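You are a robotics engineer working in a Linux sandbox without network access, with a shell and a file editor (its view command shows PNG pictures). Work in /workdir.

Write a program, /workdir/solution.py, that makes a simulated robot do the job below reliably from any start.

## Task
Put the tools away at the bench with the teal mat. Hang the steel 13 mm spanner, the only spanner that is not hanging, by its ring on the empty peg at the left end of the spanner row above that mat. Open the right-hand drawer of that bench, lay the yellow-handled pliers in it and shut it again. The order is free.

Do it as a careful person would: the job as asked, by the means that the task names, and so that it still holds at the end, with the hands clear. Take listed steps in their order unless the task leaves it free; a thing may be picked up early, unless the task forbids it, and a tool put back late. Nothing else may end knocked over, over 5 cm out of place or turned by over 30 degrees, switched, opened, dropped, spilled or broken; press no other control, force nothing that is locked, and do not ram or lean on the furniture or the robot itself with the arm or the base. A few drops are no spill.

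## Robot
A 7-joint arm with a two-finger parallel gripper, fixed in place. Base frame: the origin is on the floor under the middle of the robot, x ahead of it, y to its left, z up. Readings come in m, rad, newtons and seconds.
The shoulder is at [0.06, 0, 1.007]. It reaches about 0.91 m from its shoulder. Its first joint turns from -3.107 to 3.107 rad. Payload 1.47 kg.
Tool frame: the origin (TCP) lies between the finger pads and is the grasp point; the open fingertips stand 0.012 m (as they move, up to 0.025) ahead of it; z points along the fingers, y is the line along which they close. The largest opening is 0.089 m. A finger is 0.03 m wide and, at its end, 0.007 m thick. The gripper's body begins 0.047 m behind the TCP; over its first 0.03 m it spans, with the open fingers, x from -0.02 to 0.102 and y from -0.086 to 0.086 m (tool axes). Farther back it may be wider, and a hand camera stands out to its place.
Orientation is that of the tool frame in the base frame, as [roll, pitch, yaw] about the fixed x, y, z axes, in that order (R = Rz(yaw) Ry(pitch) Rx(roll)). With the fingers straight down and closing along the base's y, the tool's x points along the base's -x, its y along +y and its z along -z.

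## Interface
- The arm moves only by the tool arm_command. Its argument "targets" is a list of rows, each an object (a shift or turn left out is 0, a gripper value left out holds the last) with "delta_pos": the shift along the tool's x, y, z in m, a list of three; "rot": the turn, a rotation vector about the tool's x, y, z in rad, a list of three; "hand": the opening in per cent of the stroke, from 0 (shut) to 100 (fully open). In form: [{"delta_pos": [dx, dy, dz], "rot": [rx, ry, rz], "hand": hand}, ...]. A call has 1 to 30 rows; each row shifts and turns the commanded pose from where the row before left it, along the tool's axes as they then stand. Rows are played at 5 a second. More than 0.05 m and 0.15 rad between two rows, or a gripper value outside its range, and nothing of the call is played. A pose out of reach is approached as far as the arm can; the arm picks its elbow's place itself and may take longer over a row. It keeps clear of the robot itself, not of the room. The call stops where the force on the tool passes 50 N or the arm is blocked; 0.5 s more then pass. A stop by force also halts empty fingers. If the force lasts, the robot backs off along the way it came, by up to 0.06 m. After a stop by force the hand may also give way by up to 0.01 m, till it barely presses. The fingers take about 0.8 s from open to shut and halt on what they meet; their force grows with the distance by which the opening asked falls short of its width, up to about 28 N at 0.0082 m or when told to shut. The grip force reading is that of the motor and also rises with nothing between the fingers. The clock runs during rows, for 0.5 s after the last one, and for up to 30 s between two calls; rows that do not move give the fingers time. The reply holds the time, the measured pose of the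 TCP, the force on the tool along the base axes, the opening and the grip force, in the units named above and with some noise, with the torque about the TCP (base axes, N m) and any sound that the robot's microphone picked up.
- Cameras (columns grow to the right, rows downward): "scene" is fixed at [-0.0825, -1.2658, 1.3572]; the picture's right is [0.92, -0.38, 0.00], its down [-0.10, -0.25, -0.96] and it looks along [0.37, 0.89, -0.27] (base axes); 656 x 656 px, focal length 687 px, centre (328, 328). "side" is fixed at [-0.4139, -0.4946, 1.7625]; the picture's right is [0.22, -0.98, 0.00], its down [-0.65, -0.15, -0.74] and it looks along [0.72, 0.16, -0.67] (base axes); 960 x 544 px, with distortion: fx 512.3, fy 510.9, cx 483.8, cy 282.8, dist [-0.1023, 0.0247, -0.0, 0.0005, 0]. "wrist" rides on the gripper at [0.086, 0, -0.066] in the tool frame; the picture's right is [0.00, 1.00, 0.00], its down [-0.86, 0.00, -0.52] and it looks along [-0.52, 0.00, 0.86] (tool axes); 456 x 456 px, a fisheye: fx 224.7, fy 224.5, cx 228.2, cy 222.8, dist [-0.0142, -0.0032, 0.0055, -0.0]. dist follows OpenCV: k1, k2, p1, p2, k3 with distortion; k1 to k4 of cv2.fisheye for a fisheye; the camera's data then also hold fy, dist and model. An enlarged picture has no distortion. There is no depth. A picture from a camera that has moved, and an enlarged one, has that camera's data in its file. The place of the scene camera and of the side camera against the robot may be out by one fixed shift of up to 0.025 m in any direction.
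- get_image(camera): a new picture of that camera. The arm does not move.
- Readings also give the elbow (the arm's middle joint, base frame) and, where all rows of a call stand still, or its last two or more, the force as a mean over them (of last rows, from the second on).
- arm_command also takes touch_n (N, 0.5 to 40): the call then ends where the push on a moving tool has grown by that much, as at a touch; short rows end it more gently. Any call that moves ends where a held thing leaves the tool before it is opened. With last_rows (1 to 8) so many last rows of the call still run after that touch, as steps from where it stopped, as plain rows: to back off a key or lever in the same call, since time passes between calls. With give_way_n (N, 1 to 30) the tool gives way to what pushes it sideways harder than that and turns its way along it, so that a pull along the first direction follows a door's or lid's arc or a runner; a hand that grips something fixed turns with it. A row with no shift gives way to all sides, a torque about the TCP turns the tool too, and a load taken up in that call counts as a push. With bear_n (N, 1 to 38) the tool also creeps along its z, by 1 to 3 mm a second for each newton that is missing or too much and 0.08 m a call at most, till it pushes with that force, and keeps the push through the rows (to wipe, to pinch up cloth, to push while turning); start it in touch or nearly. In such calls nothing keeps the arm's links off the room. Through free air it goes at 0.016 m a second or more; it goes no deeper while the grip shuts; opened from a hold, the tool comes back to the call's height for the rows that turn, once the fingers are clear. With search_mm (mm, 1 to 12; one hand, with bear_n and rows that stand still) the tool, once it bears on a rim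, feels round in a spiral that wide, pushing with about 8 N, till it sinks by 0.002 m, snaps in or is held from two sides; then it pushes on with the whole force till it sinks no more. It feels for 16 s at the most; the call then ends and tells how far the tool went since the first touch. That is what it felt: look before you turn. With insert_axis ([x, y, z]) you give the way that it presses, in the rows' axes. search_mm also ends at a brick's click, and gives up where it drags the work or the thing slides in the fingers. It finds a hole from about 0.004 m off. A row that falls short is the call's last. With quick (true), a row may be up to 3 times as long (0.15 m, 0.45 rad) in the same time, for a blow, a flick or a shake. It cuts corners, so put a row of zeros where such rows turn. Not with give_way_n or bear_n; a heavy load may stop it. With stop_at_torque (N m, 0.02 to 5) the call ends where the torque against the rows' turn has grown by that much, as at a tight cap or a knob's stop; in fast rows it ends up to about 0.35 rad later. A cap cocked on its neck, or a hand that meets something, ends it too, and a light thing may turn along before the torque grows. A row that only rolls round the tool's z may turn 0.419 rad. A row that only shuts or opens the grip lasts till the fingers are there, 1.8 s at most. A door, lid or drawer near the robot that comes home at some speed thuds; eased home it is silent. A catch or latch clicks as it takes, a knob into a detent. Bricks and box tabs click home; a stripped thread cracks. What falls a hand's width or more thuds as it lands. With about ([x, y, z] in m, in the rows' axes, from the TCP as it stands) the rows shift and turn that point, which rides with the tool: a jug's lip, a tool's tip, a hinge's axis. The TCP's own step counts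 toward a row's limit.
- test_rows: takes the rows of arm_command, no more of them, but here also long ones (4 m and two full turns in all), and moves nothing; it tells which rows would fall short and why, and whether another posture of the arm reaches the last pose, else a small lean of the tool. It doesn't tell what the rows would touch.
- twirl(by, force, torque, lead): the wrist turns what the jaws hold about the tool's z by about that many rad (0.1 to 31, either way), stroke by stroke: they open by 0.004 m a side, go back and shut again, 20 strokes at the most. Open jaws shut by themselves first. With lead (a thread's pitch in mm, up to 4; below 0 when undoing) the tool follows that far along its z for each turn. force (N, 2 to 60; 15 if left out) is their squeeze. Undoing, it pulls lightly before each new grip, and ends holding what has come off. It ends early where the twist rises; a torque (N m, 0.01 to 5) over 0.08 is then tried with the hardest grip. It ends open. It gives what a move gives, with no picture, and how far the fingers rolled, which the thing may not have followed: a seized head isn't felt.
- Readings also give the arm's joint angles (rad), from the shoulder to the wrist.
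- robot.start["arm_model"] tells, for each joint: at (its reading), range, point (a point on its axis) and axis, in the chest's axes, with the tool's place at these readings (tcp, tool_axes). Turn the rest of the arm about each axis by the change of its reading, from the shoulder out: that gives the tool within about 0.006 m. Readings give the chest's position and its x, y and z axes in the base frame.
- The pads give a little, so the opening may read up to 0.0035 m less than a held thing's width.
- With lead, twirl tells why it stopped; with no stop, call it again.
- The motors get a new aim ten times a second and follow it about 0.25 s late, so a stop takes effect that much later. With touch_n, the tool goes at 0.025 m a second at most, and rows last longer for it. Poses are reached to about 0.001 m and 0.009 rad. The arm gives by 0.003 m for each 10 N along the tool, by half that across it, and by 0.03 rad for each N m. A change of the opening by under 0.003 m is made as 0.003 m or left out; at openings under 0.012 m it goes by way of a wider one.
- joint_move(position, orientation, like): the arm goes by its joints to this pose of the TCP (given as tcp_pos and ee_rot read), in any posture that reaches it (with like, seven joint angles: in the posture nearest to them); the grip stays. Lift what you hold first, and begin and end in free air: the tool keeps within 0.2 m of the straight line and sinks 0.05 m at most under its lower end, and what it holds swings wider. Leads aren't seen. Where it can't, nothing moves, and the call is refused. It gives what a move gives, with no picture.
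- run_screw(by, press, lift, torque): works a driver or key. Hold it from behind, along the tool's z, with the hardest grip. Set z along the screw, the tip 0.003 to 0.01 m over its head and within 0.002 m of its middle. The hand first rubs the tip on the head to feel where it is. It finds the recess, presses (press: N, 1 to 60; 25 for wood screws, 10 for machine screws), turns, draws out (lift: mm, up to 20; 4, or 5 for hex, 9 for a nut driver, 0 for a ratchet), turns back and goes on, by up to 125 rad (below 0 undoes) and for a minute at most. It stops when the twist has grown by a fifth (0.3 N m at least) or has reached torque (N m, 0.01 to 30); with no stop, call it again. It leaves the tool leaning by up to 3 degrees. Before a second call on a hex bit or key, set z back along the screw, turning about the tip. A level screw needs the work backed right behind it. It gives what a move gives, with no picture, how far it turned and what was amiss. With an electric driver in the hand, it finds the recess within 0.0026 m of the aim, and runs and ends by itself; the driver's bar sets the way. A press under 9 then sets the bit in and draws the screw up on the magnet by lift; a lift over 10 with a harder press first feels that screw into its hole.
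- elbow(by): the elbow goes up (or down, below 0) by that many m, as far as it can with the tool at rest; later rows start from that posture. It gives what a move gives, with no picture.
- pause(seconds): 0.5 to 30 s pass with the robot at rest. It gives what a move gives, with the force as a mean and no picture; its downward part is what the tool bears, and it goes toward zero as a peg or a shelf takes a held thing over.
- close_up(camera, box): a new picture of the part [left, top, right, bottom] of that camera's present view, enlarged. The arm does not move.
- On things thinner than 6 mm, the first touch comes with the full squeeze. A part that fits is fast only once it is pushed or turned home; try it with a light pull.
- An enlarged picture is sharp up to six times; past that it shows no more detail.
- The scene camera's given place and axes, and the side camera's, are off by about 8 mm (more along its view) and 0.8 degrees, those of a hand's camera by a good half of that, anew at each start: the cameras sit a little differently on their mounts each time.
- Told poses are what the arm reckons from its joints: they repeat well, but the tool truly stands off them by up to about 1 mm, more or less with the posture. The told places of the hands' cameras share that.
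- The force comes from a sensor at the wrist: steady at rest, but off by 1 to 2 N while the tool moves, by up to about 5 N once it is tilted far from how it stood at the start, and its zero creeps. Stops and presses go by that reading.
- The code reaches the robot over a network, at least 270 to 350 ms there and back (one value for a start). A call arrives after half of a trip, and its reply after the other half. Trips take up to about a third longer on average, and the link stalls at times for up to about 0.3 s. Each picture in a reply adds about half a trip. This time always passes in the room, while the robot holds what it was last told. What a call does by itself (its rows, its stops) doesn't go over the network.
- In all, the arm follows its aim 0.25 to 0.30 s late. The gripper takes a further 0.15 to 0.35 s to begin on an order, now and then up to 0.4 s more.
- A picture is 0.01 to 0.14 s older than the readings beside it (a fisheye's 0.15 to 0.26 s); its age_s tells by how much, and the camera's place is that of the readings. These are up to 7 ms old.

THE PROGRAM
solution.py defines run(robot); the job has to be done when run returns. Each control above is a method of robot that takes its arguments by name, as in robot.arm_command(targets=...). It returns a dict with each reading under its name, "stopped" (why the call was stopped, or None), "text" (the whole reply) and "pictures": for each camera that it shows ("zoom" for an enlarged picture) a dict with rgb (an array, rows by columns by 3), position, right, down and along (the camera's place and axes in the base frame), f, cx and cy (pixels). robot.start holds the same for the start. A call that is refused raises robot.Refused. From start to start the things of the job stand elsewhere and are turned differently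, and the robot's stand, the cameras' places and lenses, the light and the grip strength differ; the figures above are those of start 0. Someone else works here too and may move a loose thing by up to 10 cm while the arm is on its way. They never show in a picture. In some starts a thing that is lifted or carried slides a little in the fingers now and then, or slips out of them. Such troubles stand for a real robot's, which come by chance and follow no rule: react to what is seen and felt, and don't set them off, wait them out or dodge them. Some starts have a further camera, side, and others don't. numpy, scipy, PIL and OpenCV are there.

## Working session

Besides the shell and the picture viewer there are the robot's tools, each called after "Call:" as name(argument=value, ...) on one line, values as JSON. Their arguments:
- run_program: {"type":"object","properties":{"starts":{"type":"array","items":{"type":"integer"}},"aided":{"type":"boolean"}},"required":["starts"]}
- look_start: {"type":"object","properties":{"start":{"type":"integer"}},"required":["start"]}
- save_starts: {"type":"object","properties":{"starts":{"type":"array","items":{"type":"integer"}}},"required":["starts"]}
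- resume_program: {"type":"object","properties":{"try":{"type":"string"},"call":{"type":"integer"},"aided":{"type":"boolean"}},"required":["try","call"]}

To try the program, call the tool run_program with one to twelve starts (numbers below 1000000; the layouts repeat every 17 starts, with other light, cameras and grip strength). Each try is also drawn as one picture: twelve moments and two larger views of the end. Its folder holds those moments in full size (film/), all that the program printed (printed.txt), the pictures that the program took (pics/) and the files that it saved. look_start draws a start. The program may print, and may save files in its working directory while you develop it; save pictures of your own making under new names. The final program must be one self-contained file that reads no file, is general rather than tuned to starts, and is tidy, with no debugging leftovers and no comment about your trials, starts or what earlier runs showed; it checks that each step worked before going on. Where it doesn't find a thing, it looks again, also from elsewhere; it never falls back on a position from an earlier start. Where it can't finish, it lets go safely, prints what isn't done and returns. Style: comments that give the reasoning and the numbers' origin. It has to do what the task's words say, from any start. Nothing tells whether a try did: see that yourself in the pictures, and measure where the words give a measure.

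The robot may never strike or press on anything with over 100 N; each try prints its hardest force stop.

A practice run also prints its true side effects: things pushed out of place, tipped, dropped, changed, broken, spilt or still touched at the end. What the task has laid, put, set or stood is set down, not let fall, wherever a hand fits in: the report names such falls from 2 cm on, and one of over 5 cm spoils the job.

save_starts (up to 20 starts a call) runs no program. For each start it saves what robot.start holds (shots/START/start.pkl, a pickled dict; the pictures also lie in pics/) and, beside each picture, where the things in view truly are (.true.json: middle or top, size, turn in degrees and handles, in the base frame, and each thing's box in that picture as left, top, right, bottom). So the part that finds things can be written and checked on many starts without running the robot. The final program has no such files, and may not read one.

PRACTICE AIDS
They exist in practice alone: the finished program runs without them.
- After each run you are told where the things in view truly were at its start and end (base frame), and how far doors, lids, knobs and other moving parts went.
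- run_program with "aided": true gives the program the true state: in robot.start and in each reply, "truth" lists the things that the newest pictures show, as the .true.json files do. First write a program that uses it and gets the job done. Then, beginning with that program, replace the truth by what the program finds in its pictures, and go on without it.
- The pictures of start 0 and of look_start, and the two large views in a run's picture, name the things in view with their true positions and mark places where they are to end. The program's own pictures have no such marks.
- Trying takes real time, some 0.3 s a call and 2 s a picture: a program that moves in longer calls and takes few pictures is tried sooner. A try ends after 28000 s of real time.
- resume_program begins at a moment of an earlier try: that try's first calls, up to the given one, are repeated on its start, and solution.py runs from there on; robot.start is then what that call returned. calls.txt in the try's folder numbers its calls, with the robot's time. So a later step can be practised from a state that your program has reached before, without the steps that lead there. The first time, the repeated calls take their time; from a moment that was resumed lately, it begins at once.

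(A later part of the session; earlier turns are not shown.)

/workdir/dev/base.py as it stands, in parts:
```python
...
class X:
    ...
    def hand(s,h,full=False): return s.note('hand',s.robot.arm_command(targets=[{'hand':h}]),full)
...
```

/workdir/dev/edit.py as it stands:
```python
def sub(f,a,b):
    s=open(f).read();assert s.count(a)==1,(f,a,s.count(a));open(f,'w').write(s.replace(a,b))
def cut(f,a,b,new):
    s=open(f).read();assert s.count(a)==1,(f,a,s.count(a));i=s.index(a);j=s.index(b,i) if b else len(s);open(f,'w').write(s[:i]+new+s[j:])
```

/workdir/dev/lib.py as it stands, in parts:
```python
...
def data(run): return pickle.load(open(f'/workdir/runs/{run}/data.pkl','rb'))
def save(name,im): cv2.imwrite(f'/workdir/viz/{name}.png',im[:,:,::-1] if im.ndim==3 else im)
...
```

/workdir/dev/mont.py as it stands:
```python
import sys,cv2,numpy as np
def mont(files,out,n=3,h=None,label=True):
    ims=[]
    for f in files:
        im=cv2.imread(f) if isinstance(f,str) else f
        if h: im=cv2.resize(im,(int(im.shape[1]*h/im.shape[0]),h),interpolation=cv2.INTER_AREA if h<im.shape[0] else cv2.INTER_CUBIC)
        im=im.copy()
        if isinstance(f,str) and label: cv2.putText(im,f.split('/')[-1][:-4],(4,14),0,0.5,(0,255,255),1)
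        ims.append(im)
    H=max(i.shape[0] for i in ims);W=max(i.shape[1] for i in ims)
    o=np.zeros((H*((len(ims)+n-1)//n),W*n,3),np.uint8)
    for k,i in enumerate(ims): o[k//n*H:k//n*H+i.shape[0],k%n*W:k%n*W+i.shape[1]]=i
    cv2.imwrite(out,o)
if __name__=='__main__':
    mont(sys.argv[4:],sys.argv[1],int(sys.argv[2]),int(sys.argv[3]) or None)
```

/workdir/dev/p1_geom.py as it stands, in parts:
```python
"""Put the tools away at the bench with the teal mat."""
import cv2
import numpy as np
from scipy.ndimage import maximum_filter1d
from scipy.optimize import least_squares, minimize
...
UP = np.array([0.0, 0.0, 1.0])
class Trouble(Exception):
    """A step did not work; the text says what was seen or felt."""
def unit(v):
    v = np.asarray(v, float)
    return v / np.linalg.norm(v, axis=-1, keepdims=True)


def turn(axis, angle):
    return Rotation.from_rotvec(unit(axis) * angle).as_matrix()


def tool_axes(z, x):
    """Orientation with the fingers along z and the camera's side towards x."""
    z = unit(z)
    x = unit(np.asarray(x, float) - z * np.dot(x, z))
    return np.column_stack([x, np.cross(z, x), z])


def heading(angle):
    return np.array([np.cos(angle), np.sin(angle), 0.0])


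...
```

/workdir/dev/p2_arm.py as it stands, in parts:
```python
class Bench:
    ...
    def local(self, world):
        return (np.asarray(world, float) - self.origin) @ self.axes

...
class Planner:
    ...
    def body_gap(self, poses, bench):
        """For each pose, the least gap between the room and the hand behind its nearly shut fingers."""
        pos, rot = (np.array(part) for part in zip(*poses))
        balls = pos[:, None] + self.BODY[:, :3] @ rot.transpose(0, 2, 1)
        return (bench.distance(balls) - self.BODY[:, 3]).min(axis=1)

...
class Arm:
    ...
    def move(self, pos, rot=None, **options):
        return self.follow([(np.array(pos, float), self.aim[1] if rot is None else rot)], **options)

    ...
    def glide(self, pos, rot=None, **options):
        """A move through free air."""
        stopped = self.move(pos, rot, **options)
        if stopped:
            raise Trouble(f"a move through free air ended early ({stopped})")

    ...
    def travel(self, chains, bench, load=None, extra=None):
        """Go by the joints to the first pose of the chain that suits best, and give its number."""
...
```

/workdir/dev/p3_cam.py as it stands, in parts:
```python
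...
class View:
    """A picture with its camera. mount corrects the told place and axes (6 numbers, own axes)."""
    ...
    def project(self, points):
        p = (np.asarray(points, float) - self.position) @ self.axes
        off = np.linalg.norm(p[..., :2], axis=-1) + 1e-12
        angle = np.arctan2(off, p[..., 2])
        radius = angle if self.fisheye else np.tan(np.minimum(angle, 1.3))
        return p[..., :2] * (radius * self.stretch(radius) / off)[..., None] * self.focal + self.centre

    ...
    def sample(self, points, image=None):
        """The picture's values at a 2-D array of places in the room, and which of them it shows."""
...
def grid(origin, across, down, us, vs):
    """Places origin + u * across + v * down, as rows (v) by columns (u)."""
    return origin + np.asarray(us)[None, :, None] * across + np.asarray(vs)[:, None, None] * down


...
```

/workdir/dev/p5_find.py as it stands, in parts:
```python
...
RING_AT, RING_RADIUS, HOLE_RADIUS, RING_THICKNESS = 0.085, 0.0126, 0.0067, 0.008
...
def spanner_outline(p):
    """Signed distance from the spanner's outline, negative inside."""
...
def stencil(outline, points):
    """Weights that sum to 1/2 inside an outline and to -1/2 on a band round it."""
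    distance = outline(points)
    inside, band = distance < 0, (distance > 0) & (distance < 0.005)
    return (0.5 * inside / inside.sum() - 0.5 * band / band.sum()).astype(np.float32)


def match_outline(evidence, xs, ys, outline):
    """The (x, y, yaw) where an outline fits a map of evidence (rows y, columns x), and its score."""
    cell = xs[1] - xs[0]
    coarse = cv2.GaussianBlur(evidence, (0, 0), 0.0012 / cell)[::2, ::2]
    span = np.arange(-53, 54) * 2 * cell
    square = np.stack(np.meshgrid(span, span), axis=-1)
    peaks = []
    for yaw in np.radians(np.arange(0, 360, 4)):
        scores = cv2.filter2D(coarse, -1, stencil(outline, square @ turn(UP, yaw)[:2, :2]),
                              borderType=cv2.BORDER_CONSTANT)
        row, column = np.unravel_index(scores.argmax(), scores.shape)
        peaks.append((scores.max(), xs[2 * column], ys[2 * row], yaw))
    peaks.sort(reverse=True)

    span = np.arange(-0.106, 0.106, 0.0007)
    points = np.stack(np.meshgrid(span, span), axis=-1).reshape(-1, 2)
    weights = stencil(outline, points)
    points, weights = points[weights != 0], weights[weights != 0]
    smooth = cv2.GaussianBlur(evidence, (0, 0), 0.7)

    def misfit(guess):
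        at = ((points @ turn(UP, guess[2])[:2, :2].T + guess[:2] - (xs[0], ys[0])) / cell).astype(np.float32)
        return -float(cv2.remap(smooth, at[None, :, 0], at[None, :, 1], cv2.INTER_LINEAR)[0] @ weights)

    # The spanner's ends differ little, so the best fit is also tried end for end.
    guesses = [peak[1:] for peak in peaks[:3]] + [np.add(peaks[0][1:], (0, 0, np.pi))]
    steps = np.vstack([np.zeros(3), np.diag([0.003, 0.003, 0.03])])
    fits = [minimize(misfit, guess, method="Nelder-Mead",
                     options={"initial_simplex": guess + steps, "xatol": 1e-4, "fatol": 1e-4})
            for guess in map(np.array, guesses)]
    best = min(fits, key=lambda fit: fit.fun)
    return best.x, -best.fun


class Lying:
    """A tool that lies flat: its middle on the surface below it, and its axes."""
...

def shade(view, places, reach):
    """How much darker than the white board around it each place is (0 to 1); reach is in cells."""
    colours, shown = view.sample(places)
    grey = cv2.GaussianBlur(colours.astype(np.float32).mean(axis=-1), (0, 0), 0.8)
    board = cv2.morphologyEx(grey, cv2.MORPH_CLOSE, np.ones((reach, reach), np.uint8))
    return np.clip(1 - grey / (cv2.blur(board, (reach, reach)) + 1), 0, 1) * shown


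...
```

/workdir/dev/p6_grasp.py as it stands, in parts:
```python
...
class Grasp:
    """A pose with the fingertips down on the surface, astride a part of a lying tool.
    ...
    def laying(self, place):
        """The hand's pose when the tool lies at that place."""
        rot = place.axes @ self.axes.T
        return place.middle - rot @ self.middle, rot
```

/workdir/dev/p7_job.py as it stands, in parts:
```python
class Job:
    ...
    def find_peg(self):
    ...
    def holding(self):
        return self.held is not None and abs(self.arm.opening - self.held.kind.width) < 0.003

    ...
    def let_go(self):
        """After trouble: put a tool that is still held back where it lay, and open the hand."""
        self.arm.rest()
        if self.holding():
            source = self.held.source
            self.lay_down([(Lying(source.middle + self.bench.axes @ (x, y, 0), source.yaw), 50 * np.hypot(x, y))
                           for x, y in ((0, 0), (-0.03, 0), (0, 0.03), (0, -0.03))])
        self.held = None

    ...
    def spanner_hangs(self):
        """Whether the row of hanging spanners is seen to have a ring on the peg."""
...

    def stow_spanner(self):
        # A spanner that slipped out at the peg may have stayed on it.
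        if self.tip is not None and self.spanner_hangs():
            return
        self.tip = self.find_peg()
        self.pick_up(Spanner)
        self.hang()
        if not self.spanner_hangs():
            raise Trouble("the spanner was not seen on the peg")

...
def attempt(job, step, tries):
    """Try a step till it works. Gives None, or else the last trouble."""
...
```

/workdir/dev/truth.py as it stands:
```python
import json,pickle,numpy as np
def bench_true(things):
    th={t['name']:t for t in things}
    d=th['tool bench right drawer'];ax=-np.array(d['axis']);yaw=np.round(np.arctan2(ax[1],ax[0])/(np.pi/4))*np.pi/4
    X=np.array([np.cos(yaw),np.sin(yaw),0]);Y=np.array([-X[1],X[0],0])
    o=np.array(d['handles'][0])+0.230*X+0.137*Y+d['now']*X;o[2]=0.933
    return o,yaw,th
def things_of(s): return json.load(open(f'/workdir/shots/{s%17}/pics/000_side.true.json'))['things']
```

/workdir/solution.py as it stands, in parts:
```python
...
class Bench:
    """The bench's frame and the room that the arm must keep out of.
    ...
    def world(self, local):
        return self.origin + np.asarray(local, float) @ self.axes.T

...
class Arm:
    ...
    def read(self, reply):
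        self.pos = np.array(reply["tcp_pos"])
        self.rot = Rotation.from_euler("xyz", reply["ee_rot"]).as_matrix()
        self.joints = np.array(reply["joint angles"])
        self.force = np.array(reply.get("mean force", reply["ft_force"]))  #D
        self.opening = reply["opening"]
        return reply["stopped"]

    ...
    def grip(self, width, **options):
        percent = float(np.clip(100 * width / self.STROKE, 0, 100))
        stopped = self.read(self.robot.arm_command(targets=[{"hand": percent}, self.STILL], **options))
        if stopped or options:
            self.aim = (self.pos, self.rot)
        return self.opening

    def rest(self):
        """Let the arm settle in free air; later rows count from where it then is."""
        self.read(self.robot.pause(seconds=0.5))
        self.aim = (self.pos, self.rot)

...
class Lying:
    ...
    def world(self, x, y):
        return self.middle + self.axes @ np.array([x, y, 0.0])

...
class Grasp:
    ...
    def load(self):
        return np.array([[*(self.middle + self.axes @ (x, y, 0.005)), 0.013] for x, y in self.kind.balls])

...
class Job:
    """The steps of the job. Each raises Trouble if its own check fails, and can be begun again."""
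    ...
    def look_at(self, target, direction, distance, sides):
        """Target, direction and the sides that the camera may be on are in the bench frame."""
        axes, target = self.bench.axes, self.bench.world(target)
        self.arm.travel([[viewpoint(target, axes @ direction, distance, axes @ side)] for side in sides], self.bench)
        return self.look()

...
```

```bash
cd /workdir && cat > dev/resume.sh <<'E'
# usage: sh dev/resume.sh tail.py   (practice build: the sources and a run() for resumed tries)
cd /workdir
cat dev/p[0-9]_*.py dev/resume_head.py "$1" > solution.py
python3 -c "import ast;ast.parse(open('/workdir/solution.py').read())"
E
cat > dev/resume_head.py <<'E'


def resumed(robot, name):
    import pickle
    np.set_printoptions(precision=4, suppress=True, linewidth=200, legacy="1.25")
    print("keys", list(robot.start))
    job = Job(robot)
    d = pickle.load(open(f"/workdir/runs/{name}/data.pkl", "rb"))
    job.bench, job.mount = Bench(*d["bench"][:2]), d["bench"][2]
    job.tip = job.bench.world([0.1606, 0.0562, 0.384])
    job.arm.rest()
    return job
E
cat > dev/r1.py <<'E'


def run(robot):
    import pickle
    name = "010_start34" if robot.start["tcp_pos"][0] > 0.5 else "008_start26"
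    job = resumed(robot, name)
    job.arm.grip(job.arm.STROKE)
    pics = []
    for direction in ((1, 0.45, -0.45), (1, 0, -0.3), (1, -0.45, -0.45), (1, 0, -0.8)):
        try:
            view = job.look_at((0.14, 0.05, 0.07), direction, 0.24, [(0, 0, 1)])
            pics.append(view.picture)
        except Trouble as t:
            print(direction, t)
    pickle.dump((pics, job.bench.origin, job.bench.yaw, job.mount), open("lean.pkl", "wb"))
E
sh dev/resume.sh dev/r1.py
```

```text
(no output)
```

Call:
resume_program(try="010_start34", call=163)

```text
start 34: the program ran to its end; ended at 324 s after 14 calls; force stops 0; side effects: none; picture: runs/011_start34/film.png
truly, at the start (base frame, m): spanner middle [0.566, -0.268, 0.937], turned -50.0 degrees; first spanner peg top [0.798, -0.304, 1.31], turned -90.0 degrees; tool bench right drawer middle [0.536, -0.48, 0.803], slid to 0.0 (shut 0.0, open 0.306); pliers middle [0.561, -0.51, 0.938], turned -77.0 degrees; battery pack middle [0.698, -0.228, 1.47], turned 180.0 degrees; battery pack middle [0.715, -0.085, 1.47], turned 180.0 degrees
truly, at the end (base frame, m): spanner middle [0.754, -0.306, 1.021], turned 5.0 degrees; first spanner peg top [0.798, -0.304, 1.31], turned -90.0 degrees; tool bench right drawer middle [0.536, -0.48, 0.803], slid to 0.0 (shut 0.0, open 0.306); pliers middle [0.509, -0.438, 0.792], turned 149.0 degrees; craft mat middle [0.612, -0.36, 0.931], turned -90.0 degrees; tape measure middle [0.799, -0.307, 1.028], turned -89.0 degrees; tweezers middle [0.79, -0.329, 0.933], turned -89.0 degrees; long-nose pliers middle [0.801, -0.405, 1.062], turned -90.0 degrees; screwdriver middle [0.798, -0.231, 1.099], turned 111.0 degrees; screwdriver middle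 [0.798, -0.191, 1.118], turned 109.0 degrees; multimeter middle [0.6, -0.05, 0.956], turned -82.0 degrees; screwdriver middle [0.798, -0.155, 1.105], turned -147.0 degrees; spanner middle [0.8, -0.351, 1.223], turned -2.0 degrees; spanner middle [0.8, -0.405, 1.227], turned 90.0 degrees; screwdriver middle [0.798, -0.118, 1.119], turned 111.0 degrees; hex key middle [0.798, -0.515, 0.932], turned 88.0 degrees
truly, parts that move: tool bench right drawer slides from 0 (shut) to 306 (open) mm: 0 at the start, 0 to 223.6 on the way, 0 at the end; orbital sander switch turns from -7 (shut) to 7 (open) degrees: -7 at the start, -7 to -7 on the way, -7 at the end; tyre inflator start button slides from 0 (shut) to 3 (open) mm: -0 at the start, -0 to -0 on the way, -0 at the end; tyre inflator pressure dial turns from 0 (shut) to 120 (open) degrees: 0 at the start, 0 to 0 on the way, 0 at the end; tool bench left drawer slides from 0 (shut) to 306 (open) mm: 0 at the start, 0 to 0 on the way, 0 at the end; microscope power button slides from 0 (shut) to 3 (open) mm: -0 at the start, -0 to -0 on the way, -0 at the end; tool case right latch turns from 0 (shut) to 70 (open) degrees: -0 at the start, -0 to -0 on the way, -0 at the end; tool case left latch turns from 0 (shut) to 70 (open) degrees: -0 at the start, -0 to -0 on the way, -0 at the end
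keys ['stopped', 'text', 'time_s', 'tcp_pos', 'ee_rot', 'ft_force', 'torque', 'opening', 'finger_force', 'joint angles', 'elbow', 'chest position', 'chest axes', 'taken', 'pictures', 'arm_model']
(1, 0, -0.3) no clear way to the next pose was found
```

Call:
resume_program(try="008_start26", call=51)

```text
start 26: the program ran to its end; ended at 110 s after 15 calls; force stops 0; side effects: none; picture: runs/012_start26/film.png
truly, at the start (base frame, m): spanner middle [0.177, 0.555, 0.937], turned -176.0 degrees; first spanner peg top [0.254, 0.848, 1.31], turned 0.0 degrees; tool bench right drawer middle [0.43, 0.586, 0.803], slid to 0.0 (shut 0.0, open 0.306); pliers middle [0.366, 0.663, 0.938], turned 159.0 degrees
truly, at the end (base frame, m): spanner middle [0.282, 0.814, 1.01], turned 39.0 degrees; first spanner peg top [0.254, 0.848, 1.31], turned 0.0 degrees; tool bench right drawer middle [0.43, 0.586, 0.803], slid to 0.0 (shut 0.0, open 0.306); pliers middle [0.366, 0.663, 0.938], turned 159.0 degrees; craft mat middle [0.31, 0.662, 0.931], turned 0.0 degrees; tape measure middle [0.258, 0.848, 1.028], turned 2.0 degrees; tweezers middle [0.279, 0.84, 0.933], turned 1.0 degrees; long-nose pliers middle [0.359, 0.852, 1.063], turned -180.0 degrees; screwdriver middle [0.18, 0.848, 1.099], turned -159.0 degrees; screwdriver middle [0.141, 0.848, 1.118], turned -161.0 degrees; multimeter middle [0.0, 0.65, 0.956], turned 8.0 degrees; spanner middle [0.301, 0.85, 1.223], turned 88.0 degrees; screwdriver middle [0.105, 0.848, 1.105], turned -57.0 degrees; spanner middle [0.355, 0.85, 1.227], turned -180.0 degrees; screwdriver middle [0.068, 0.848, 1.119], turned -159.0 degrees; hex key middle [0.464, 0.848, 0.932], turned 178.0 degrees
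truly, parts that move: tool bench right drawer slides from 0 (shut) to 306 (open) mm: 0 at the start, 0 to 0 on the way, 0 at the end; tool bench left drawer slides from 0 (shut) to 306 (open) mm: 0 at the start, 0 to 0 on the way, 0 at the end; grey organiser front clip turns from 0 (shut) to 70 (open) degrees: 0 at the start, 0 to 0 on the way, 0 at the end
keys ['stopped', 'text', 'time_s', 'tcp_pos', 'ee_rot', 'ft_force', 'torque', 'opening', 'finger_force', 'joint angles', 'elbow', 'chest position', 'chest axes', 'taken', 'pictures', 'arm_model']
(1, 0, -0.3) no clear way to the next pose was found
```

```bash
cd /workdir && python3 dev/mont.py viz/m.png 3 456 runs/011_start34/pics/*_wrist.png runs/012_start26/pics/*_wrist.png; ls runs/011_start34 runs/011_start34/pics runs/012_start26/pics
```

```text
runs/011_start34:
calls.txt
film
film.png
lean.pkl
pics
printed.txt
solution.py

runs/011_start34/pics:
197_wrist.json
197_wrist.png
203_wrist.json
203_wrist.png
209_wrist.json
209_wrist.png
213_wrist.json
213_wrist.png

runs/012_start26/pics:
065_wrist.json
065_wrist.png
073_wrist.json
073_wrist.png
081_wrist.json
081_wrist.png
084_wrist.json
084_wrist.png
```

View /workdir/viz/m.png

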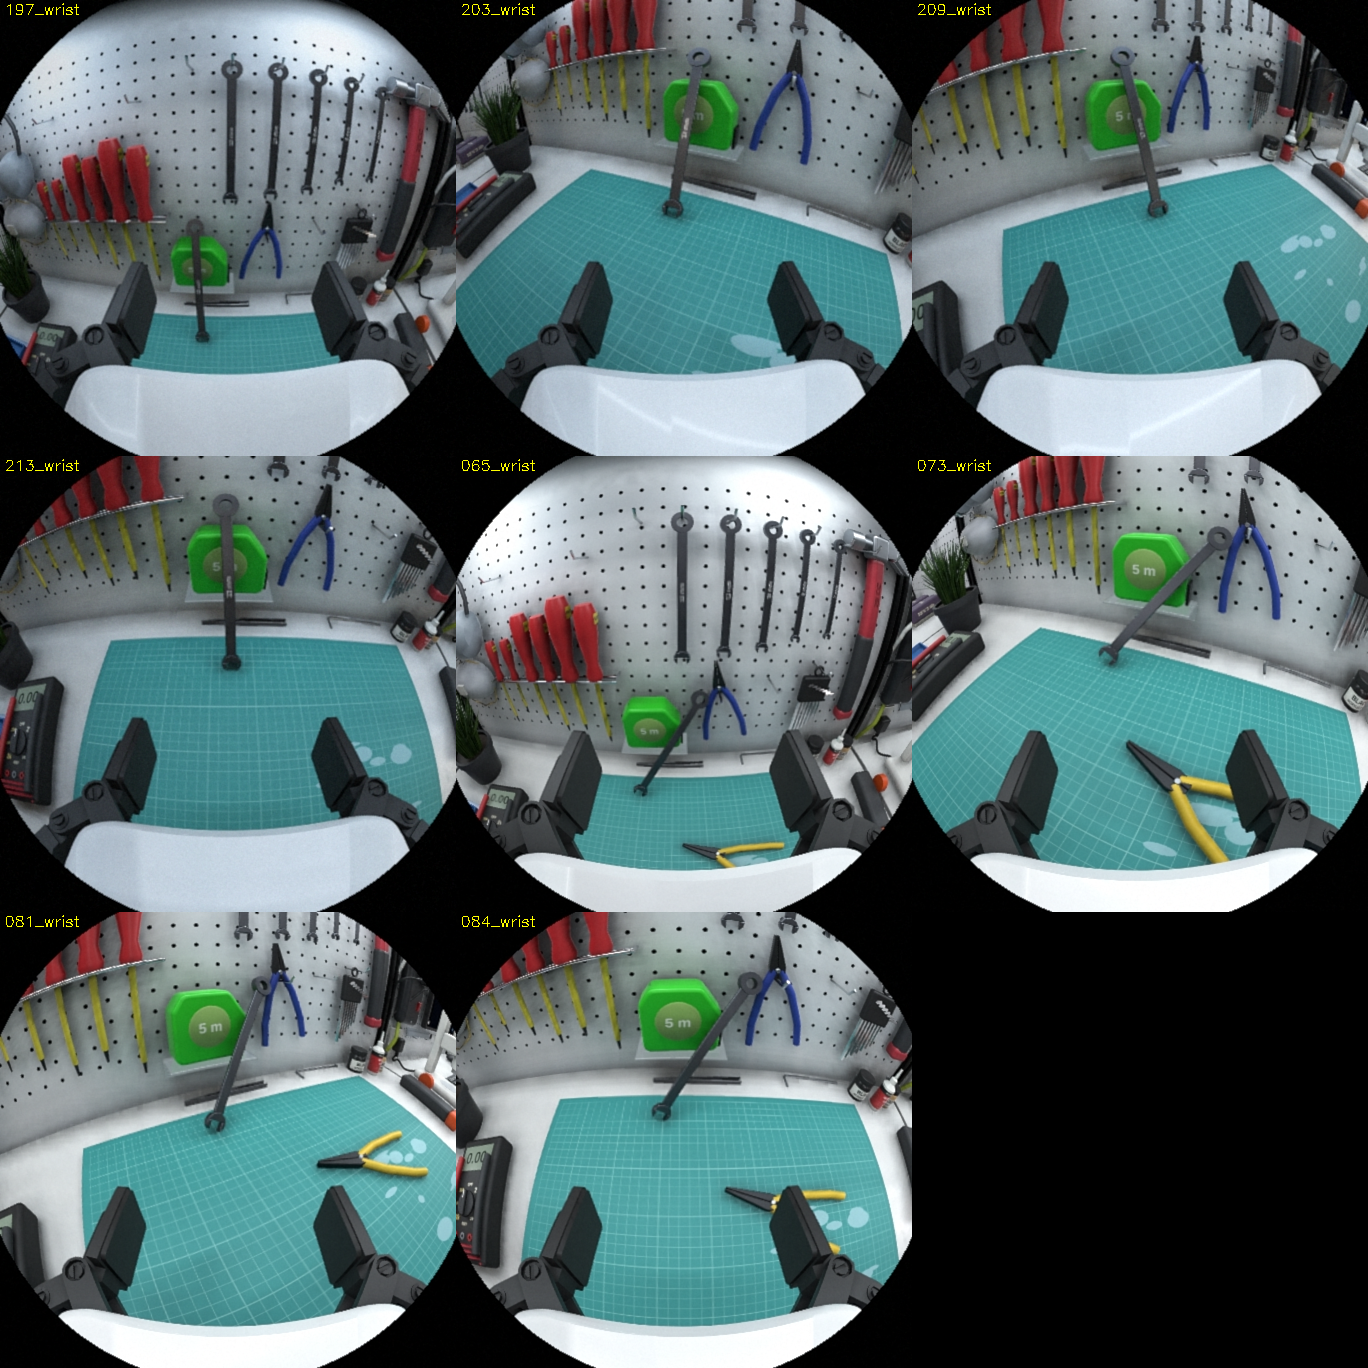

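```bash
cd /workdir/dev && cat > t24.py <<'E'
from lib import *
from scipy.ndimage import map_coordinates
def thin_steel(view):
    """From 0 to 1 for each pixel: narrow, colourless, and darker than what is behind it."""
    rgb = view.rgb.astype(np.float32) + 4
    value = cv2.GaussianBlur(rgb.max(axis=-1), (0, 0), 0.7)
    behind = cv2.morphologyEx(value, cv2.MORPH_CLOSE, np.ones((25, 25), np.uint8))
    colourful = 1 - rgb.min(axis=-1) / rgb.max(axis=-1)
    return np.clip((0.85 - value / behind) / 0.2, 0, 1) * np.clip((0.6 - colourful) / 0.15, 0, 1)
if __name__=='__main__':
    ims=[]
    for r in ('011_start34','012_start26'):
        P,o,y,m=pickle.load(open(f'/workdir/runs/{r}/lean.pkl','rb'))
        ims.append(np.hstack([thin_steel(View(p,m)) for p in P]))
    save('m',(np.vstack(ims)*255).astype(np.uint8))
E
python3 t24.py && echo ok
```

```text
ok
```

View /workdir/viz/m.png

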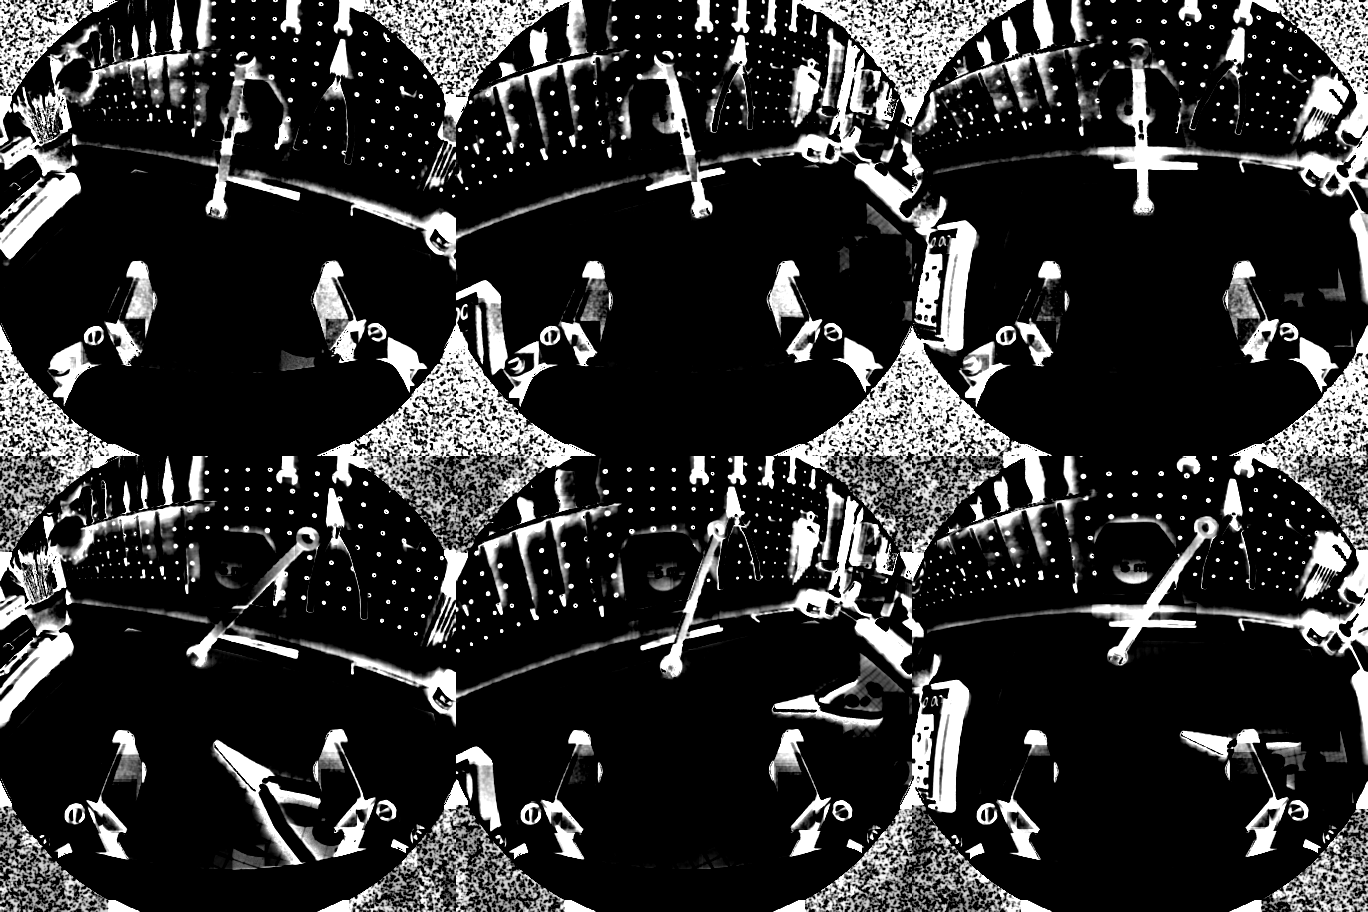

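```bash
cd /workdir/dev && cat > t24.py <<'E'
from lib import *
from scipy.ndimage import map_coordinates
SPANNER_REACH=0.0975
def thin_steel(view):
    """From 0 to 1 for each pixel: narrow, colourless, and darker than what is behind it."""
    rgb = view.rgb.astype(np.float32) + 4
    value = cv2.GaussianBlur(rgb.max(axis=-1), (0, 0), 0.7)
    behind = cv2.morphologyEx(value, cv2.MORPH_CLOSE, np.ones((21, 21), np.uint8))
    colourful = 1 - rgb.min(axis=-1) / rgb.max(axis=-1)
    return np.clip((0.88 - value / behind) / 0.16, 0, 1) * np.clip((0.6 - colourful) / 0.15, 0, 1)

def find_leaning(views, bench):
    """The spanner where it stands on one end and leans on something at the board; or None."""
    images = [thin_steel(view) for view in views]

    def seen(places):
        return np.array([view.sample(bench.world(places), image)[0] for view, image in zip(views, images)])

    # Where all views see steel, in cells of 3 mm; the shank is a line of these that starts on the bench.
    cell, corner = 0.003, np.array([-0.03, -0.2, 0.006])
    cells = np.indices((80, 160, 64)).reshape(3, 80, -1).transpose(1, 2, 0)
    steel = np.cbrt(seen(corner + cell * cells).prod(axis=0)).reshape(80, 160, 64)
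    feet = np.column_stack(np.unravel_index(np.argsort(-steel[..., :1], axis=None)[:400], (80, 160, 1)))
    rise, bearing = np.meshgrid(np.radians(np.arange(10, 90, 2.5)), np.radians(np.arange(-110, 111, 2.5)))
    ways = np.stack([np.cos(rise) * np.cos(bearing), np.cos(rise) * np.sin(bearing), np.sin(rise)], axis=-1).reshape(-1, 3)
    lines = np.linspace(0, 0.17, 15)[:, None, None] / cell * ways
    scores = np.array([map_coordinates(steel, (foot + lines).T, order=0).mean(axis=1) for foot in feet])
    foot, way = np.unravel_index(scores.argmax(), scores.shape)
    print('line',scores.max(),corner+cell*feet[foot],ways[way])
    along = ways[way]
    span = np.arange(-0.106, 0.106, 0.001)
    points = grid(np.zeros(3), np.array([1.0, 0, 0]), np.array([0, 1.0, 0]), span, span).reshape(-1, 3)
    weights = stencil(spanner_outline, points)
    points, weights = points[weights != 0], weights[weights != 0]
    def pose(guess, axes):
        return corner + cell * feet[foot] + 0.09 * along + guess[:3], axes @ Rotation.from_rotvec(guess[3:]).as_matrix()
    def misfit(guess, axes):
        middle, axes = pose(guess, axes)
        return -float(seen((middle + points @ axes.T)[None]).mean(axis=0)[0] @ weights)
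    steps = np.vstack([np.zeros(6), np.diag([0.004] * 3 + [0.3, 0.04, 0.04])])
    out=[]
    for end in (1,-1):
      for roll in (-0.6,0,0.6):
        face = unit(np.cross(along, np.cross([-1, 0, 1], along)))
        axes = np.column_stack([end*along, np.cross(face, end*along), face])@turn([1,0,0],roll)
        fit = minimize(misfit, np.zeros(6), args=(axes,), method="Nelder-Mead", options={"initial_simplex": steps, "xatol": 1e-3, "fatol": 1e-4})
        m,a=pose(fit.x,axes)
        print(end,roll,-fit.fun,fit.nfev,bench.world(m),a[:,0],a[:,1],a[:,2])
        out.append((fit.fun,m,a))
    return min(out,key=lambda o:o[0])
if __name__=='__main__':
    ims=[]
    for r in ('011_start34','012_start26'):
        P,o,y,m=pickle.load(open(f'/workdir/runs/{r}/lean.pkl','rb'))
        V=[View(p,m) for p in P];B=Bench(o,y)
        t=time.time();s,mid,ax=find_leaning(V,B);print(time.time()-t)
        span = np.arange(-0.106, 0.106, 0.0003)
        pts = grid(np.zeros(3), np.array([1.0, 0, 0]), np.array([0, 1.0, 0]), span, span).reshape(-1, 3)
        pts=pts[abs(spanner_outline(pts))<0.00012][::3]
        row=[]
        for v in V:
            im=cv2.resize(v.rgb,None,fx=2,fy=2,interpolation=cv2.INTER_CUBIC)
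            for u,w in (v.project(B.world(mid+pts@ax.T))*2+.5).round().astype(int): im[w,u]=(255,0,0)
            row.append(im[:480,250:700])
        ims.append(np.hstack(row))
    save('m',np.vstack(ims))
E
python3 t24.py && echo ok
```

```text
line 0.9007424 [0.108 0.049 0.006] [0.4981 0.0436 0.866 ]
1 -0.6 0.26600968837738037 209 [ 0.7544 -0.3056  1.0195] [0.5046 0.0386 0.8625] [-0.0282  0.9992 -0.0282] [-0.8629 -0.0101  0.5052]
1 0 0.2659417390823364 202 [ 0.7542 -0.3056  1.0194] [0.5044 0.0388 0.8626] [-0.0325  0.9991 -0.0259] [-0.8628 -0.015   0.5053]
1 0.6 0.2659907341003418 208 [ 0.7543 -0.3056  1.0195] [0.5045 0.0387 0.8626] [-0.0278  0.9992 -0.0285] [-0.863  -0.0096  0.5052]
-1 -0.6 0.2383565902709961 169 [ 0.7519 -0.3057  1.0145] [-0.5003 -0.0381 -0.865 ] [ 0.0109 -0.9992  0.0377] [-0.8658  0.0094  0.5004]
-1 0 0.23876336216926575 203 [ 0.7518 -0.3058  1.0138] [-0.5097 -0.0382 -0.8595] [ 0.0252 -0.9992  0.0295] [-0.86   -0.0066  0.5103]
-1 0.6 0.23876923322677612 326 [ 0.7518 -0.3058  1.0137] [-0.5075 -0.0381 -0.8608] [ 0.0245 -0.9993  0.0298] [-0.8613 -0.006   0.508 ]
2.74222469329834
line 0.8603564 [0.117 0.073 0.006] [ 0.4113 -0.536   0.7373]
1 -0.6 0.2711908221244812 214 [0.2824 0.8132 1.0083] [ 0.4292 -0.5325  0.7296] [0.2083 0.8443 0.4937] [-0.8789 -0.0599  0.4733]
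1 0 0.27118363976478577 195 [0.2824 0.8133 1.0082] [ 0.4296 -0.5323  0.7295] [0.2141 0.8448 0.4903] [-0.8773 -0.0545  0.4769]
1 0.6 0.2711447477340698 156 [0.2822 0.8133 1.0081] [ 0.4277 -0.5325  0.7304] [0.2242 0.8453 0.485 ] [-0.8757 -0.0437  0.4809]
-1 -0.6 0.24633947014808655 309 [0.2796 0.8118 1.004 ] [-0.4317  0.5323 -0.7282] [-0.2387 -0.8459 -0.4769] [-0.8699 -0.032   0.4922]
-1 0 0.24635262787342072 201 [0.2796 0.8117 1.0041] [-0.4315  0.5322 -0.7284] [-0.2401 -0.8461 -0.476 ] [-0.8696 -0.0305  0.4928]
-1 0.6 0.2462279200553894 350 [0.2796 0.8116 1.004 ] [-0.432   0.5315 -0.7286] [-0.2231 -0.8458 -0.4846] [-0.8738 -0.0468  0.4839]
2.987583637237549
ok
```

```bash
cd /workdir/dev && cat > e4.py <<'E'
from edit import *
sub('p1_geom.py','import cv2\n','from collections import namedtuple\n\nimport cv2\n')
sub('p1_geom.py','from scipy.ndimage import maximum_filter1d','from scipy.ndimage import map_coordinates, maximum_filter1d')
sub('p5_find.py','''def match_outline(evidence''','''def fine_stencil(outline):
    """The same as a list of points, in the tool's own plane, with their weights."""
    span = np.arange(-0.106, 0.106, 0.0007)
    points = np.stack(np.meshgrid(span, span), axis=-1).reshape(-1, 2)
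    weights = stencil(outline, points)
    return points[weights != 0], weights[weights != 0]


def match_outline(evidence''')
sub('p5_find.py','''    span = np.arange(-0.106, 0.106, 0.0007)
    points = np.stack(np.meshgrid(span, span), axis=-1).reshape(-1, 2)
    weights = stencil(outline, points)
    points, weights = points[weights != 0], weights[weights != 0]
    smooth''','''    points, weights = fine_stencil(outline)
    smooth''')
sub('p5_find.py','''def shade(view, places, reach):''','''Leaning = namedtuple("Leaning", "middle axes")


def thin_steel(view):
    """From 0 to 1 for each pixel: narrow, colourless, and darker than what is behind it."""
    rgb = view.rgb.astype(np.float32) + 4
    value = cv2.GaussianBlur(rgb.max(axis=-1), (0, 0), 0.7)
    behind = cv2.morphologyEx(value, cv2.MORPH_CLOSE, np.ones((21, 21), np.uint8))
    colourful = 1 - rgb.min(axis=-1) / rgb.max(axis=-1)
    return np.clip((0.88 - value / behind) / 0.16, 0, 1) * np.clip((0.6 - colourful) / 0.15, 0, 1)


def find_leaning(views, bench):
    """The spanner where it stands on one end and leans towards the board; or None.

    Its x axis points up the shank, and its middle is that of its back, as with one that lies.
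    """
    images = [thin_steel(view) for view in views]

    def steel(places):
        return np.array([view.sample(bench.world(places), image)[0] for view, image in zip(views, images)])

    # The shank is a line of cells, starting on the bench, in which all views see steel.
    cell, corner, size = 0.003, np.array([-0.03, -0.2, 0.006]), (80, 160, 64)
    cells = np.indices(size).reshape(3, size[0], -1).transpose(1, 2, 0)
    agreed = steel(corner + cell * cells).prod(axis=0).reshape(size) ** (1 / len(views))
    feet = np.column_stack(np.unravel_index(np.argsort(-agreed[..., 0], axis=None)[:400], (*size[:2], 1)))
    ways = np.array([np.cos(rise) * heading(bearing) + np.sin(rise) * UP
                     for rise in np.radians(np.arange(10, 90, 2.5)) for bearing in np.radians(np.arange(-110, 111, 2.5))])
    lines = np.linspace(0, 2 * RING_AT, 15)[:, None, None] / cell * ways
    scores = np.array([map_coordinates(agreed, (foot + lines).T, order=0).mean(axis=1) for foot in feet])
    foot, way = np.unravel_index(scores.argmax(), scores.shape)
    along = ways[way]
    first = corner + cell * feet[foot] + 0.09 * along, tool_axes(np.cross(along, np.cross(UP - (1, 0, 0), along)), along)

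    # The outline then gives its exact place, and which way its face is turned.
    points, weights = fine_stencil(spanner_outline)

    def pose(change):
        return first[0] + change[:3], first[1] @ Rotation.from_rotvec(change[3:]).as_matrix()

    def misfit(change):
        middle, axes = pose(change)
        return -float(steel((middle + points @ axes[:, :2].T)[None]).mean(axis=0)[0] @ weights)

    steps = np.vstack([np.zeros(6), np.diag([0.004, 0.004, 0.004, 0.3, 0.04, 0.04])])
    fit = minimize(misfit, steps[0], method="Nelder-Mead", options={"initial_simplex": steps, "xatol": 1e-3})
    middle, axes = pose(fit.x)
    print("  leaning", scores.max(), -fit.fun, middle, axes[:, 0], axes[:, 2])  #D
    # A fit of 0.5 would be perfect. Up to 8 degrees of slope, it counts as lying.
    if -fit.fun < 0.18 or axes[2, 0] < 0.14:
        return None
    return Leaning(bench.world(middle - axes[:, 2] * RING_THICKNESS / 2), bench.axes @ axes)


def shade(view, places, reach):''')
sub('p7_job.py','''    def stow_spanner(self):
        # A spanner that slipped out at the peg may have stayed on it.
        if self.tip is not None and self.spanner_hangs():
            return
        self.tip = self.find_peg()
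''','''    def lay_flat(self):
        """If the spanner stands leaning under the peg, take it from there and lay it on the mat."""
        arm, bench = self.arm, self.bench
        y = bench.local(self.tip)[1]
        leaning = find_leaning([self.look_at((0.14, y, 0.07), direction, 0.24, [(0, 0, 1)])
                                for direction in ((1, 0.45, -0.5), (1, 0, -0.8), (1, -0.45, -0.5))], bench)
        if not leaning:
            return
        flat = Lying(bench.world([-0.03, y, 0]), bench.yaw)
        # Low on the shank, the fingers keep clear of what it leans on.
        grasps = [Grasp(Spanner, flat, (x, 0, 0), lean, 0) for x in (-0.04, -0.025) for lean in (0, -12, 12, -24, 24)]
        poses = [grasp.laying(leaning) for grasp in grasps]
        gaps = arm.planner.body_gap(poses, bench)
        # The fingers go 2 mm deeper than a surface would let them, which is what the fit may be off by.
        away = 0.03 * UP - 0.07 * bench.ahead
        ways = [[(place, rot) for place in (pos - 0.06 * rot[:, 2], pos + 0.002 * rot[:, 2], pos + away)]
                for pos, rot in poses]
        costs = [grasp.cost + 50 * grasp.hold[0] + 300 * max(0.01 - gap, 0) for grasp, gap in zip(grasps, gaps)]
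        arm.grip(Grasp.GAP + 0.004)
        chosen = arm.travel(ways, bench, extra=costs)
        arm.move(*ways[chosen][1], step=0.005, touch_n=3)
        arm.grip(0)
        print("leaning gripped", grasps[chosen].hold, grasps[chosen].tilts, gaps[chosen], arm.opening, arm.force)  #D
        self.held = grasps[chosen]
        if not self.holding():
            arm.grip(Grasp.GAP)
            arm.move(*ways[chosen][0], step=0.01)
            raise Trouble("the leaning spanner was missed")
        arm.glide(*ways[chosen][2], step=0.008)
        self.let_go()

    def stow_spanner(self):
        # A spanner that slipped out near the peg may have stayed on it, or stand on the bench under it.
        if self.tip is not None:
            if self.spanner_hangs():
                return
            self.lay_flat()
        self.tip = self.find_peg()
''')
sub('p7_job.py','''"""After trouble: put a tool that is still held back where it lay, and open the hand."""''','''"""Put a tool that is still held back where it lay, and open the hand."""''')
E
python3 e4.py && cat > r2.py <<'E'


def run(robot):
    name = "010_start34" if robot.start["tcp_pos"][0] > 0.5 else "008_start26"
    job = resumed(robot, name)
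    print(attempt(job, job.stow_spanner, 2))
E
cd .. && sh dev/resume.sh dev/r2.py && cd dev && python3 - <<'E'
from lib import *
for r in ('011_start34','012_start26'):
    P,o,y,m=pickle.load(open(f'/workdir/runs/{r}/lean.pkl','rb'))
    t=time.time();print(find_leaning([View(p,m) for p in P],Bench(o,y)),time.time()-t)
E
```

```text
  leaning 0.9007425 0.26960188150405884 [0.1425 0.0543 0.0877] [0.5032 0.0388 0.8633] [-0.8638 -0.0074  0.5038]
Leaning(middle=array([ 0.7575, -0.3055,  1.0173]), axes=array([[ 0.5033, -0.0231, -0.8638],
       [ 0.0373,  0.9993, -0.0049],
       [ 0.8633, -0.0298,  0.5038]])) 1.5462043285369873
  leaning 0.8603564 0.2699166536331177 [0.1519 0.029  0.0748] [ 0.4292 -0.5324  0.7296] [-0.874  -0.0411  0.4841]
Leaning(middle=array([0.282 , 0.8168, 1.006 ]), axes=array([[ 0.5333, -0.845 ,  0.0393],
       [ 0.4281,  0.2295, -0.8741],
       [ 0.7296,  0.483 ,  0.4841]])) 1.4879093170166016
```

Call:
resume_program(try="010_start34", call=163)

```text
start 34: the program ran to its end; ended at 524 s after 139 calls; force stops 0; side effects: none; picture: runs/013_start34/film.png
truly, at the start (base frame, m): spanner middle [0.566, -0.268, 0.937], turned -50.0 degrees; first spanner peg top [0.798, -0.304, 1.31], turned -90.0 degrees; tool bench right drawer middle [0.536, -0.48, 0.803], slid to 0.0 (shut 0.0, open 0.306); pliers middle [0.561, -0.51, 0.938], turned -77.0 degrees; battery pack middle [0.698, -0.228, 1.47], turned 180.0 degrees; battery pack middle [0.715, -0.085, 1.47], turned 180.0 degrees
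truly, at the end (base frame, m): spanner middle [0.683, -0.303, 0.965], turned -2.0 degrees; first spanner peg top [0.798, -0.304, 1.31], turned -90.0 degrees; tool bench right drawer middle [0.536, -0.48, 0.803], slid to 0.0 (shut 0.0, open 0.306); spanner middle [0.8, -0.351, 1.223], turned -2.0 degrees; screwdriver middle [0.798, -0.231, 1.099], turned 111.0 degrees; screwdriver middle [0.798, -0.191, 1.118], turned 109.0 degrees; spanner middle [0.8, -0.405, 1.227], turned 90.0 degrees; screwdriver middle [0.798, -0.155, 1.105], turned -147.0 degrees; spanner middle [0.801, -0.455, 1.231], turned -165.0 degrees; tape measure middle [0.801, -0.307, 1.028], turned -90.0 degrees; long-nose pliers middle [0.801, -0.405, 1.062], turned -90.0 degrees; screwdriver middle [0.798, -0.118, 1.119], turned 111.0 degrees; craft mat middle [0.612, -0.36, 0.931], turned -90.0 degrees; spanner middle [0.801, -0.503, 1.239], turned 171.0 degrees; screwdriver middle [0.798, -0.076, 1.109], turned -25.0 degrees; battery pack middle [0.698, -0.228, 1.47], turned 180.0 degrees
truly, parts that move: tool bench right drawer slides from 0 (shut) to 306 (open) mm: 0 at the start, 0 to 0 on the way, 0 at the end; tool bench left drawer slides from 0 (shut) to 306 (open) mm: 0 at the start, 0 to 0 on the way, 0 at the end; microscope power button slides from 0 (shut) to 3 (open) mm: -0 at the start, -0 to -0 on the way, -0 at the end; power board power switch turns from -7 (shut) to 7 (open) degrees: 7 at the start, 7 to 7 on the way, 7 at the end; tyre inflator pressure dial turns from 0 (shut) to 120 (open) degrees: 0 at the start, 0 to 0 on the way, 0 at the end
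keys ['stopped', 'text', 'time_s', 'tcp_pos', 'ee_rot', 'ft_force', 'torque', 'opening', 'finger_force', 'joint angles', 'elbow', 'chest position', 'chest axes', 'taken', 'pictures', 'arm_model']
  leaning 0.8743249 0.2706570625305176 [0.1427 0.0541 0.087 ] [0.5018 0.0363 0.8642] [-0.865   0.0132  0.5017]
leaning gripped (-0.04, 0, 0) (0, 0) 0.04593734115516915 0.0115 [ 0.16 -0.42  0.09]
laid [-0.07    0.0562  0.025 ] 0.0010219742439225854 [-0.3  0.4  0.1] 0.0122
tip [0.1605 0.0565 0.3843] [0.1609 0.0567 0.3845]
  match spanner [-0.0316  0.0578 -0.0444  0.797 ]
spanner grasp (-0.015, 0, 0) (0, 0)
  match spanner [-0.0324  0.0578 -0.181   0.8185]
  match spanner [-0.033   0.058  -0.2939  0.7207]
touched 0.0009219742439225964
gripped 0.0122
lifted 0.0122 0.1130219742439226 [ 0.18  0.08 -1.23] [-0.482  0.239 -0.068  1.52   0.016  1.382 -0.539]
joined 0
lost at [-0.0539  0.0564  0.2018]
stow spanner: the way up to the peg ended early (stopped in row 11: the held thing left the tool; the commanded pose is now the measured one)
  leaning 0.8199775 0.16701042652130127 [ 0.1871 -0.1211  0.015 ] [-0.4457 -0.8581  0.2549] [-0.6879  0.5106  0.5159]
tip [0.1605 0.0568 0.3844] [0.1609 0.0576 0.3848]
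  match spanner [0.0275 0.0572 0.8078 0.7216]
spanner grasp (-0.015, 0, 0) (0, 0)
  match spanner [0.0267 0.0571 0.964  0.8216]
  match spanner [0.0264 0.0576 0.852  0.7355]
touched 0.0008219742439226074
gripped 0.0122
lifted 0.0122 0.11282197424392262 [ 0.52  0.09 -1.16] [-0.709  0.457  0.307  1.23  -0.134  1.466 -0.429]
joined 0
lost at [0.0076 0.0572 0.2566]
stow spanner: the way up to the peg ended early (stopped in row 20: the held thing left the tool; the commanded pose is now the measured one)
the way up to the peg ended early (stopped in row 20: the held thing left the tool; the commanded pose is now the measured one)
```

Call:
resume_program(try="008_start26", call=51)

```text
start 26: the program ran to its end; ended at 200 s after 77 calls; force stops 0; side effects: none; picture: runs/014_start26/film.png
truly, at the start (base frame, m): spanner middle [0.177, 0.555, 0.937], turned -176.0 degrees; first spanner peg top [0.254, 0.848, 1.31], turned 0.0 degrees; tool bench right drawer middle [0.43, 0.586, 0.803], slid to 0.0 (shut 0.0, open 0.306); pliers middle [0.366, 0.663, 0.938], turned 159.0 degrees
truly, at the end (base frame, m): spanner middle [0.307, 0.766, 0.944], turned 40.0 degrees; first spanner peg top [0.254, 0.848, 1.31], turned 0.0 degrees; tool bench right drawer middle [0.43, 0.586, 0.803], slid to 0.0 (shut 0.0, open 0.306); pliers middle [0.366, 0.663, 0.938], turned 159.0 degrees; craft mat middle [0.31, 0.662, 0.931], turned 0.0 degrees; tape measure middle [0.257, 0.848, 1.028], turned 2.0 degrees; screwdriver middle [0.18, 0.848, 1.099], turned -159.0 degrees; tweezers middle [0.279, 0.84, 0.933], turned 1.0 degrees; long-nose pliers middle [0.355, 0.852, 1.062], turned 0.0 degrees; multimeter middle [0.0, 0.65, 0.956], turned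 8.0 degrees; screwdriver middle [0.141, 0.848, 1.118], turned -161.0 degrees; screwdriver middle [0.105, 0.848, 1.105], turned -57.0 degrees; spanner middle [0.301, 0.85, 1.223], turned 88.0 degrees; screwdriver middle [0.068, 0.848, 1.119], turned -159.0 degrees; spanner middle [0.355, 0.85, 1.227], turned -180.0 degrees; screwdriver middle [0.026, 0.848, 1.109], turned 66.0 degrees
truly, parts that move: tool bench right drawer slides from 0 (shut) to 306 (open) mm: 0 at the start, 0 to 0 on the way, 0 at the end; tool bench left drawer slides from 0 (shut) to 306 (open) mm: 0 at the start, 0 to 0 on the way, 0 at the end
keys ['stopped', 'text', 'time_s', 'tcp_pos', 'ee_rot', 'ft_force', 'torque', 'opening', 'finger_force', 'joint angles', 'elbow', 'chest position', 'chest axes', 'taken', 'pictures', 'arm_model']
  leaning 0.8915922 0.2889033555984497 [0.1523 0.029  0.0749] [ 0.4275 -0.5333  0.73  ] [-0.8665 -0.0114  0.4991]
leaning gripped (-0.04, 0, 0) (0, 0) 0.03700402598213107 0.0125 [ 1.6   2.85 -0.6 ]
stow spanner: a move through free air ended early (stopped in row 11: the held thing left the tool; the commanded pose is now the measured one)
  leaning 0.7690008 0.15771722793579102 [ 0.1924 -0.1369  0.0083] [-0.3553 -0.9209  0.1601] [-0.7675  0.3852  0.5123]
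tip [0.1602 0.0573 0.3823] [0.161  0.0575 0.3833]
  match spanner [  0.0119  -0.0878 266.8814   0.4681]
  match spanner [-0.0023  0.272   7.9234  0.36  ]
  match spanner [  0.0117  -0.0868 266.7117   0.4394]
  match spanner [ 0.0153 -0.047  85.1842  0.4486]
stow spanner: no spanner could be seen
no spanner could be seen
```

```bash
cd /workdir && ls runs/014_start26/pics/*wrist.png | tr '\n' ' '; python3 dev/mont.py viz/m.png 3 456 $(ls runs/014_start26/pics/*_wrist.png | sed -n '8,10p;16,20p')
```

```text
runs/014_start26/pics/066_wrist.png runs/014_start26/pics/073_wrist.png runs/014_start26/pics/076_wrist.png runs/014_start26/pics/081_wrist.png runs/014_start26/pics/085_wrist.png runs/014_start26/pics/091_wrist.png runs/014_start26/pics/104_wrist.png runs/014_start26/pics/107_wrist.png runs/014_start26/pics/111_wrist.png runs/014_start26/pics/115_wrist.png runs/014_start26/pics/118_wrist.png runs/014_start26/pics/123_wrist.png runs/014_start26/pics/126_wrist.png runs/014_start26/pics/130_wrist.png runs/014_start26/pics/134_wrist.png runs/014_start26/pics/139_wrist.png runs/014_start26/pics/147_wrist.png runs/014_start26/pics/150_wrist.png runs/014_start26/pics/154_wrist.png runs/014_start26/pics/157_wrist.png 
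```

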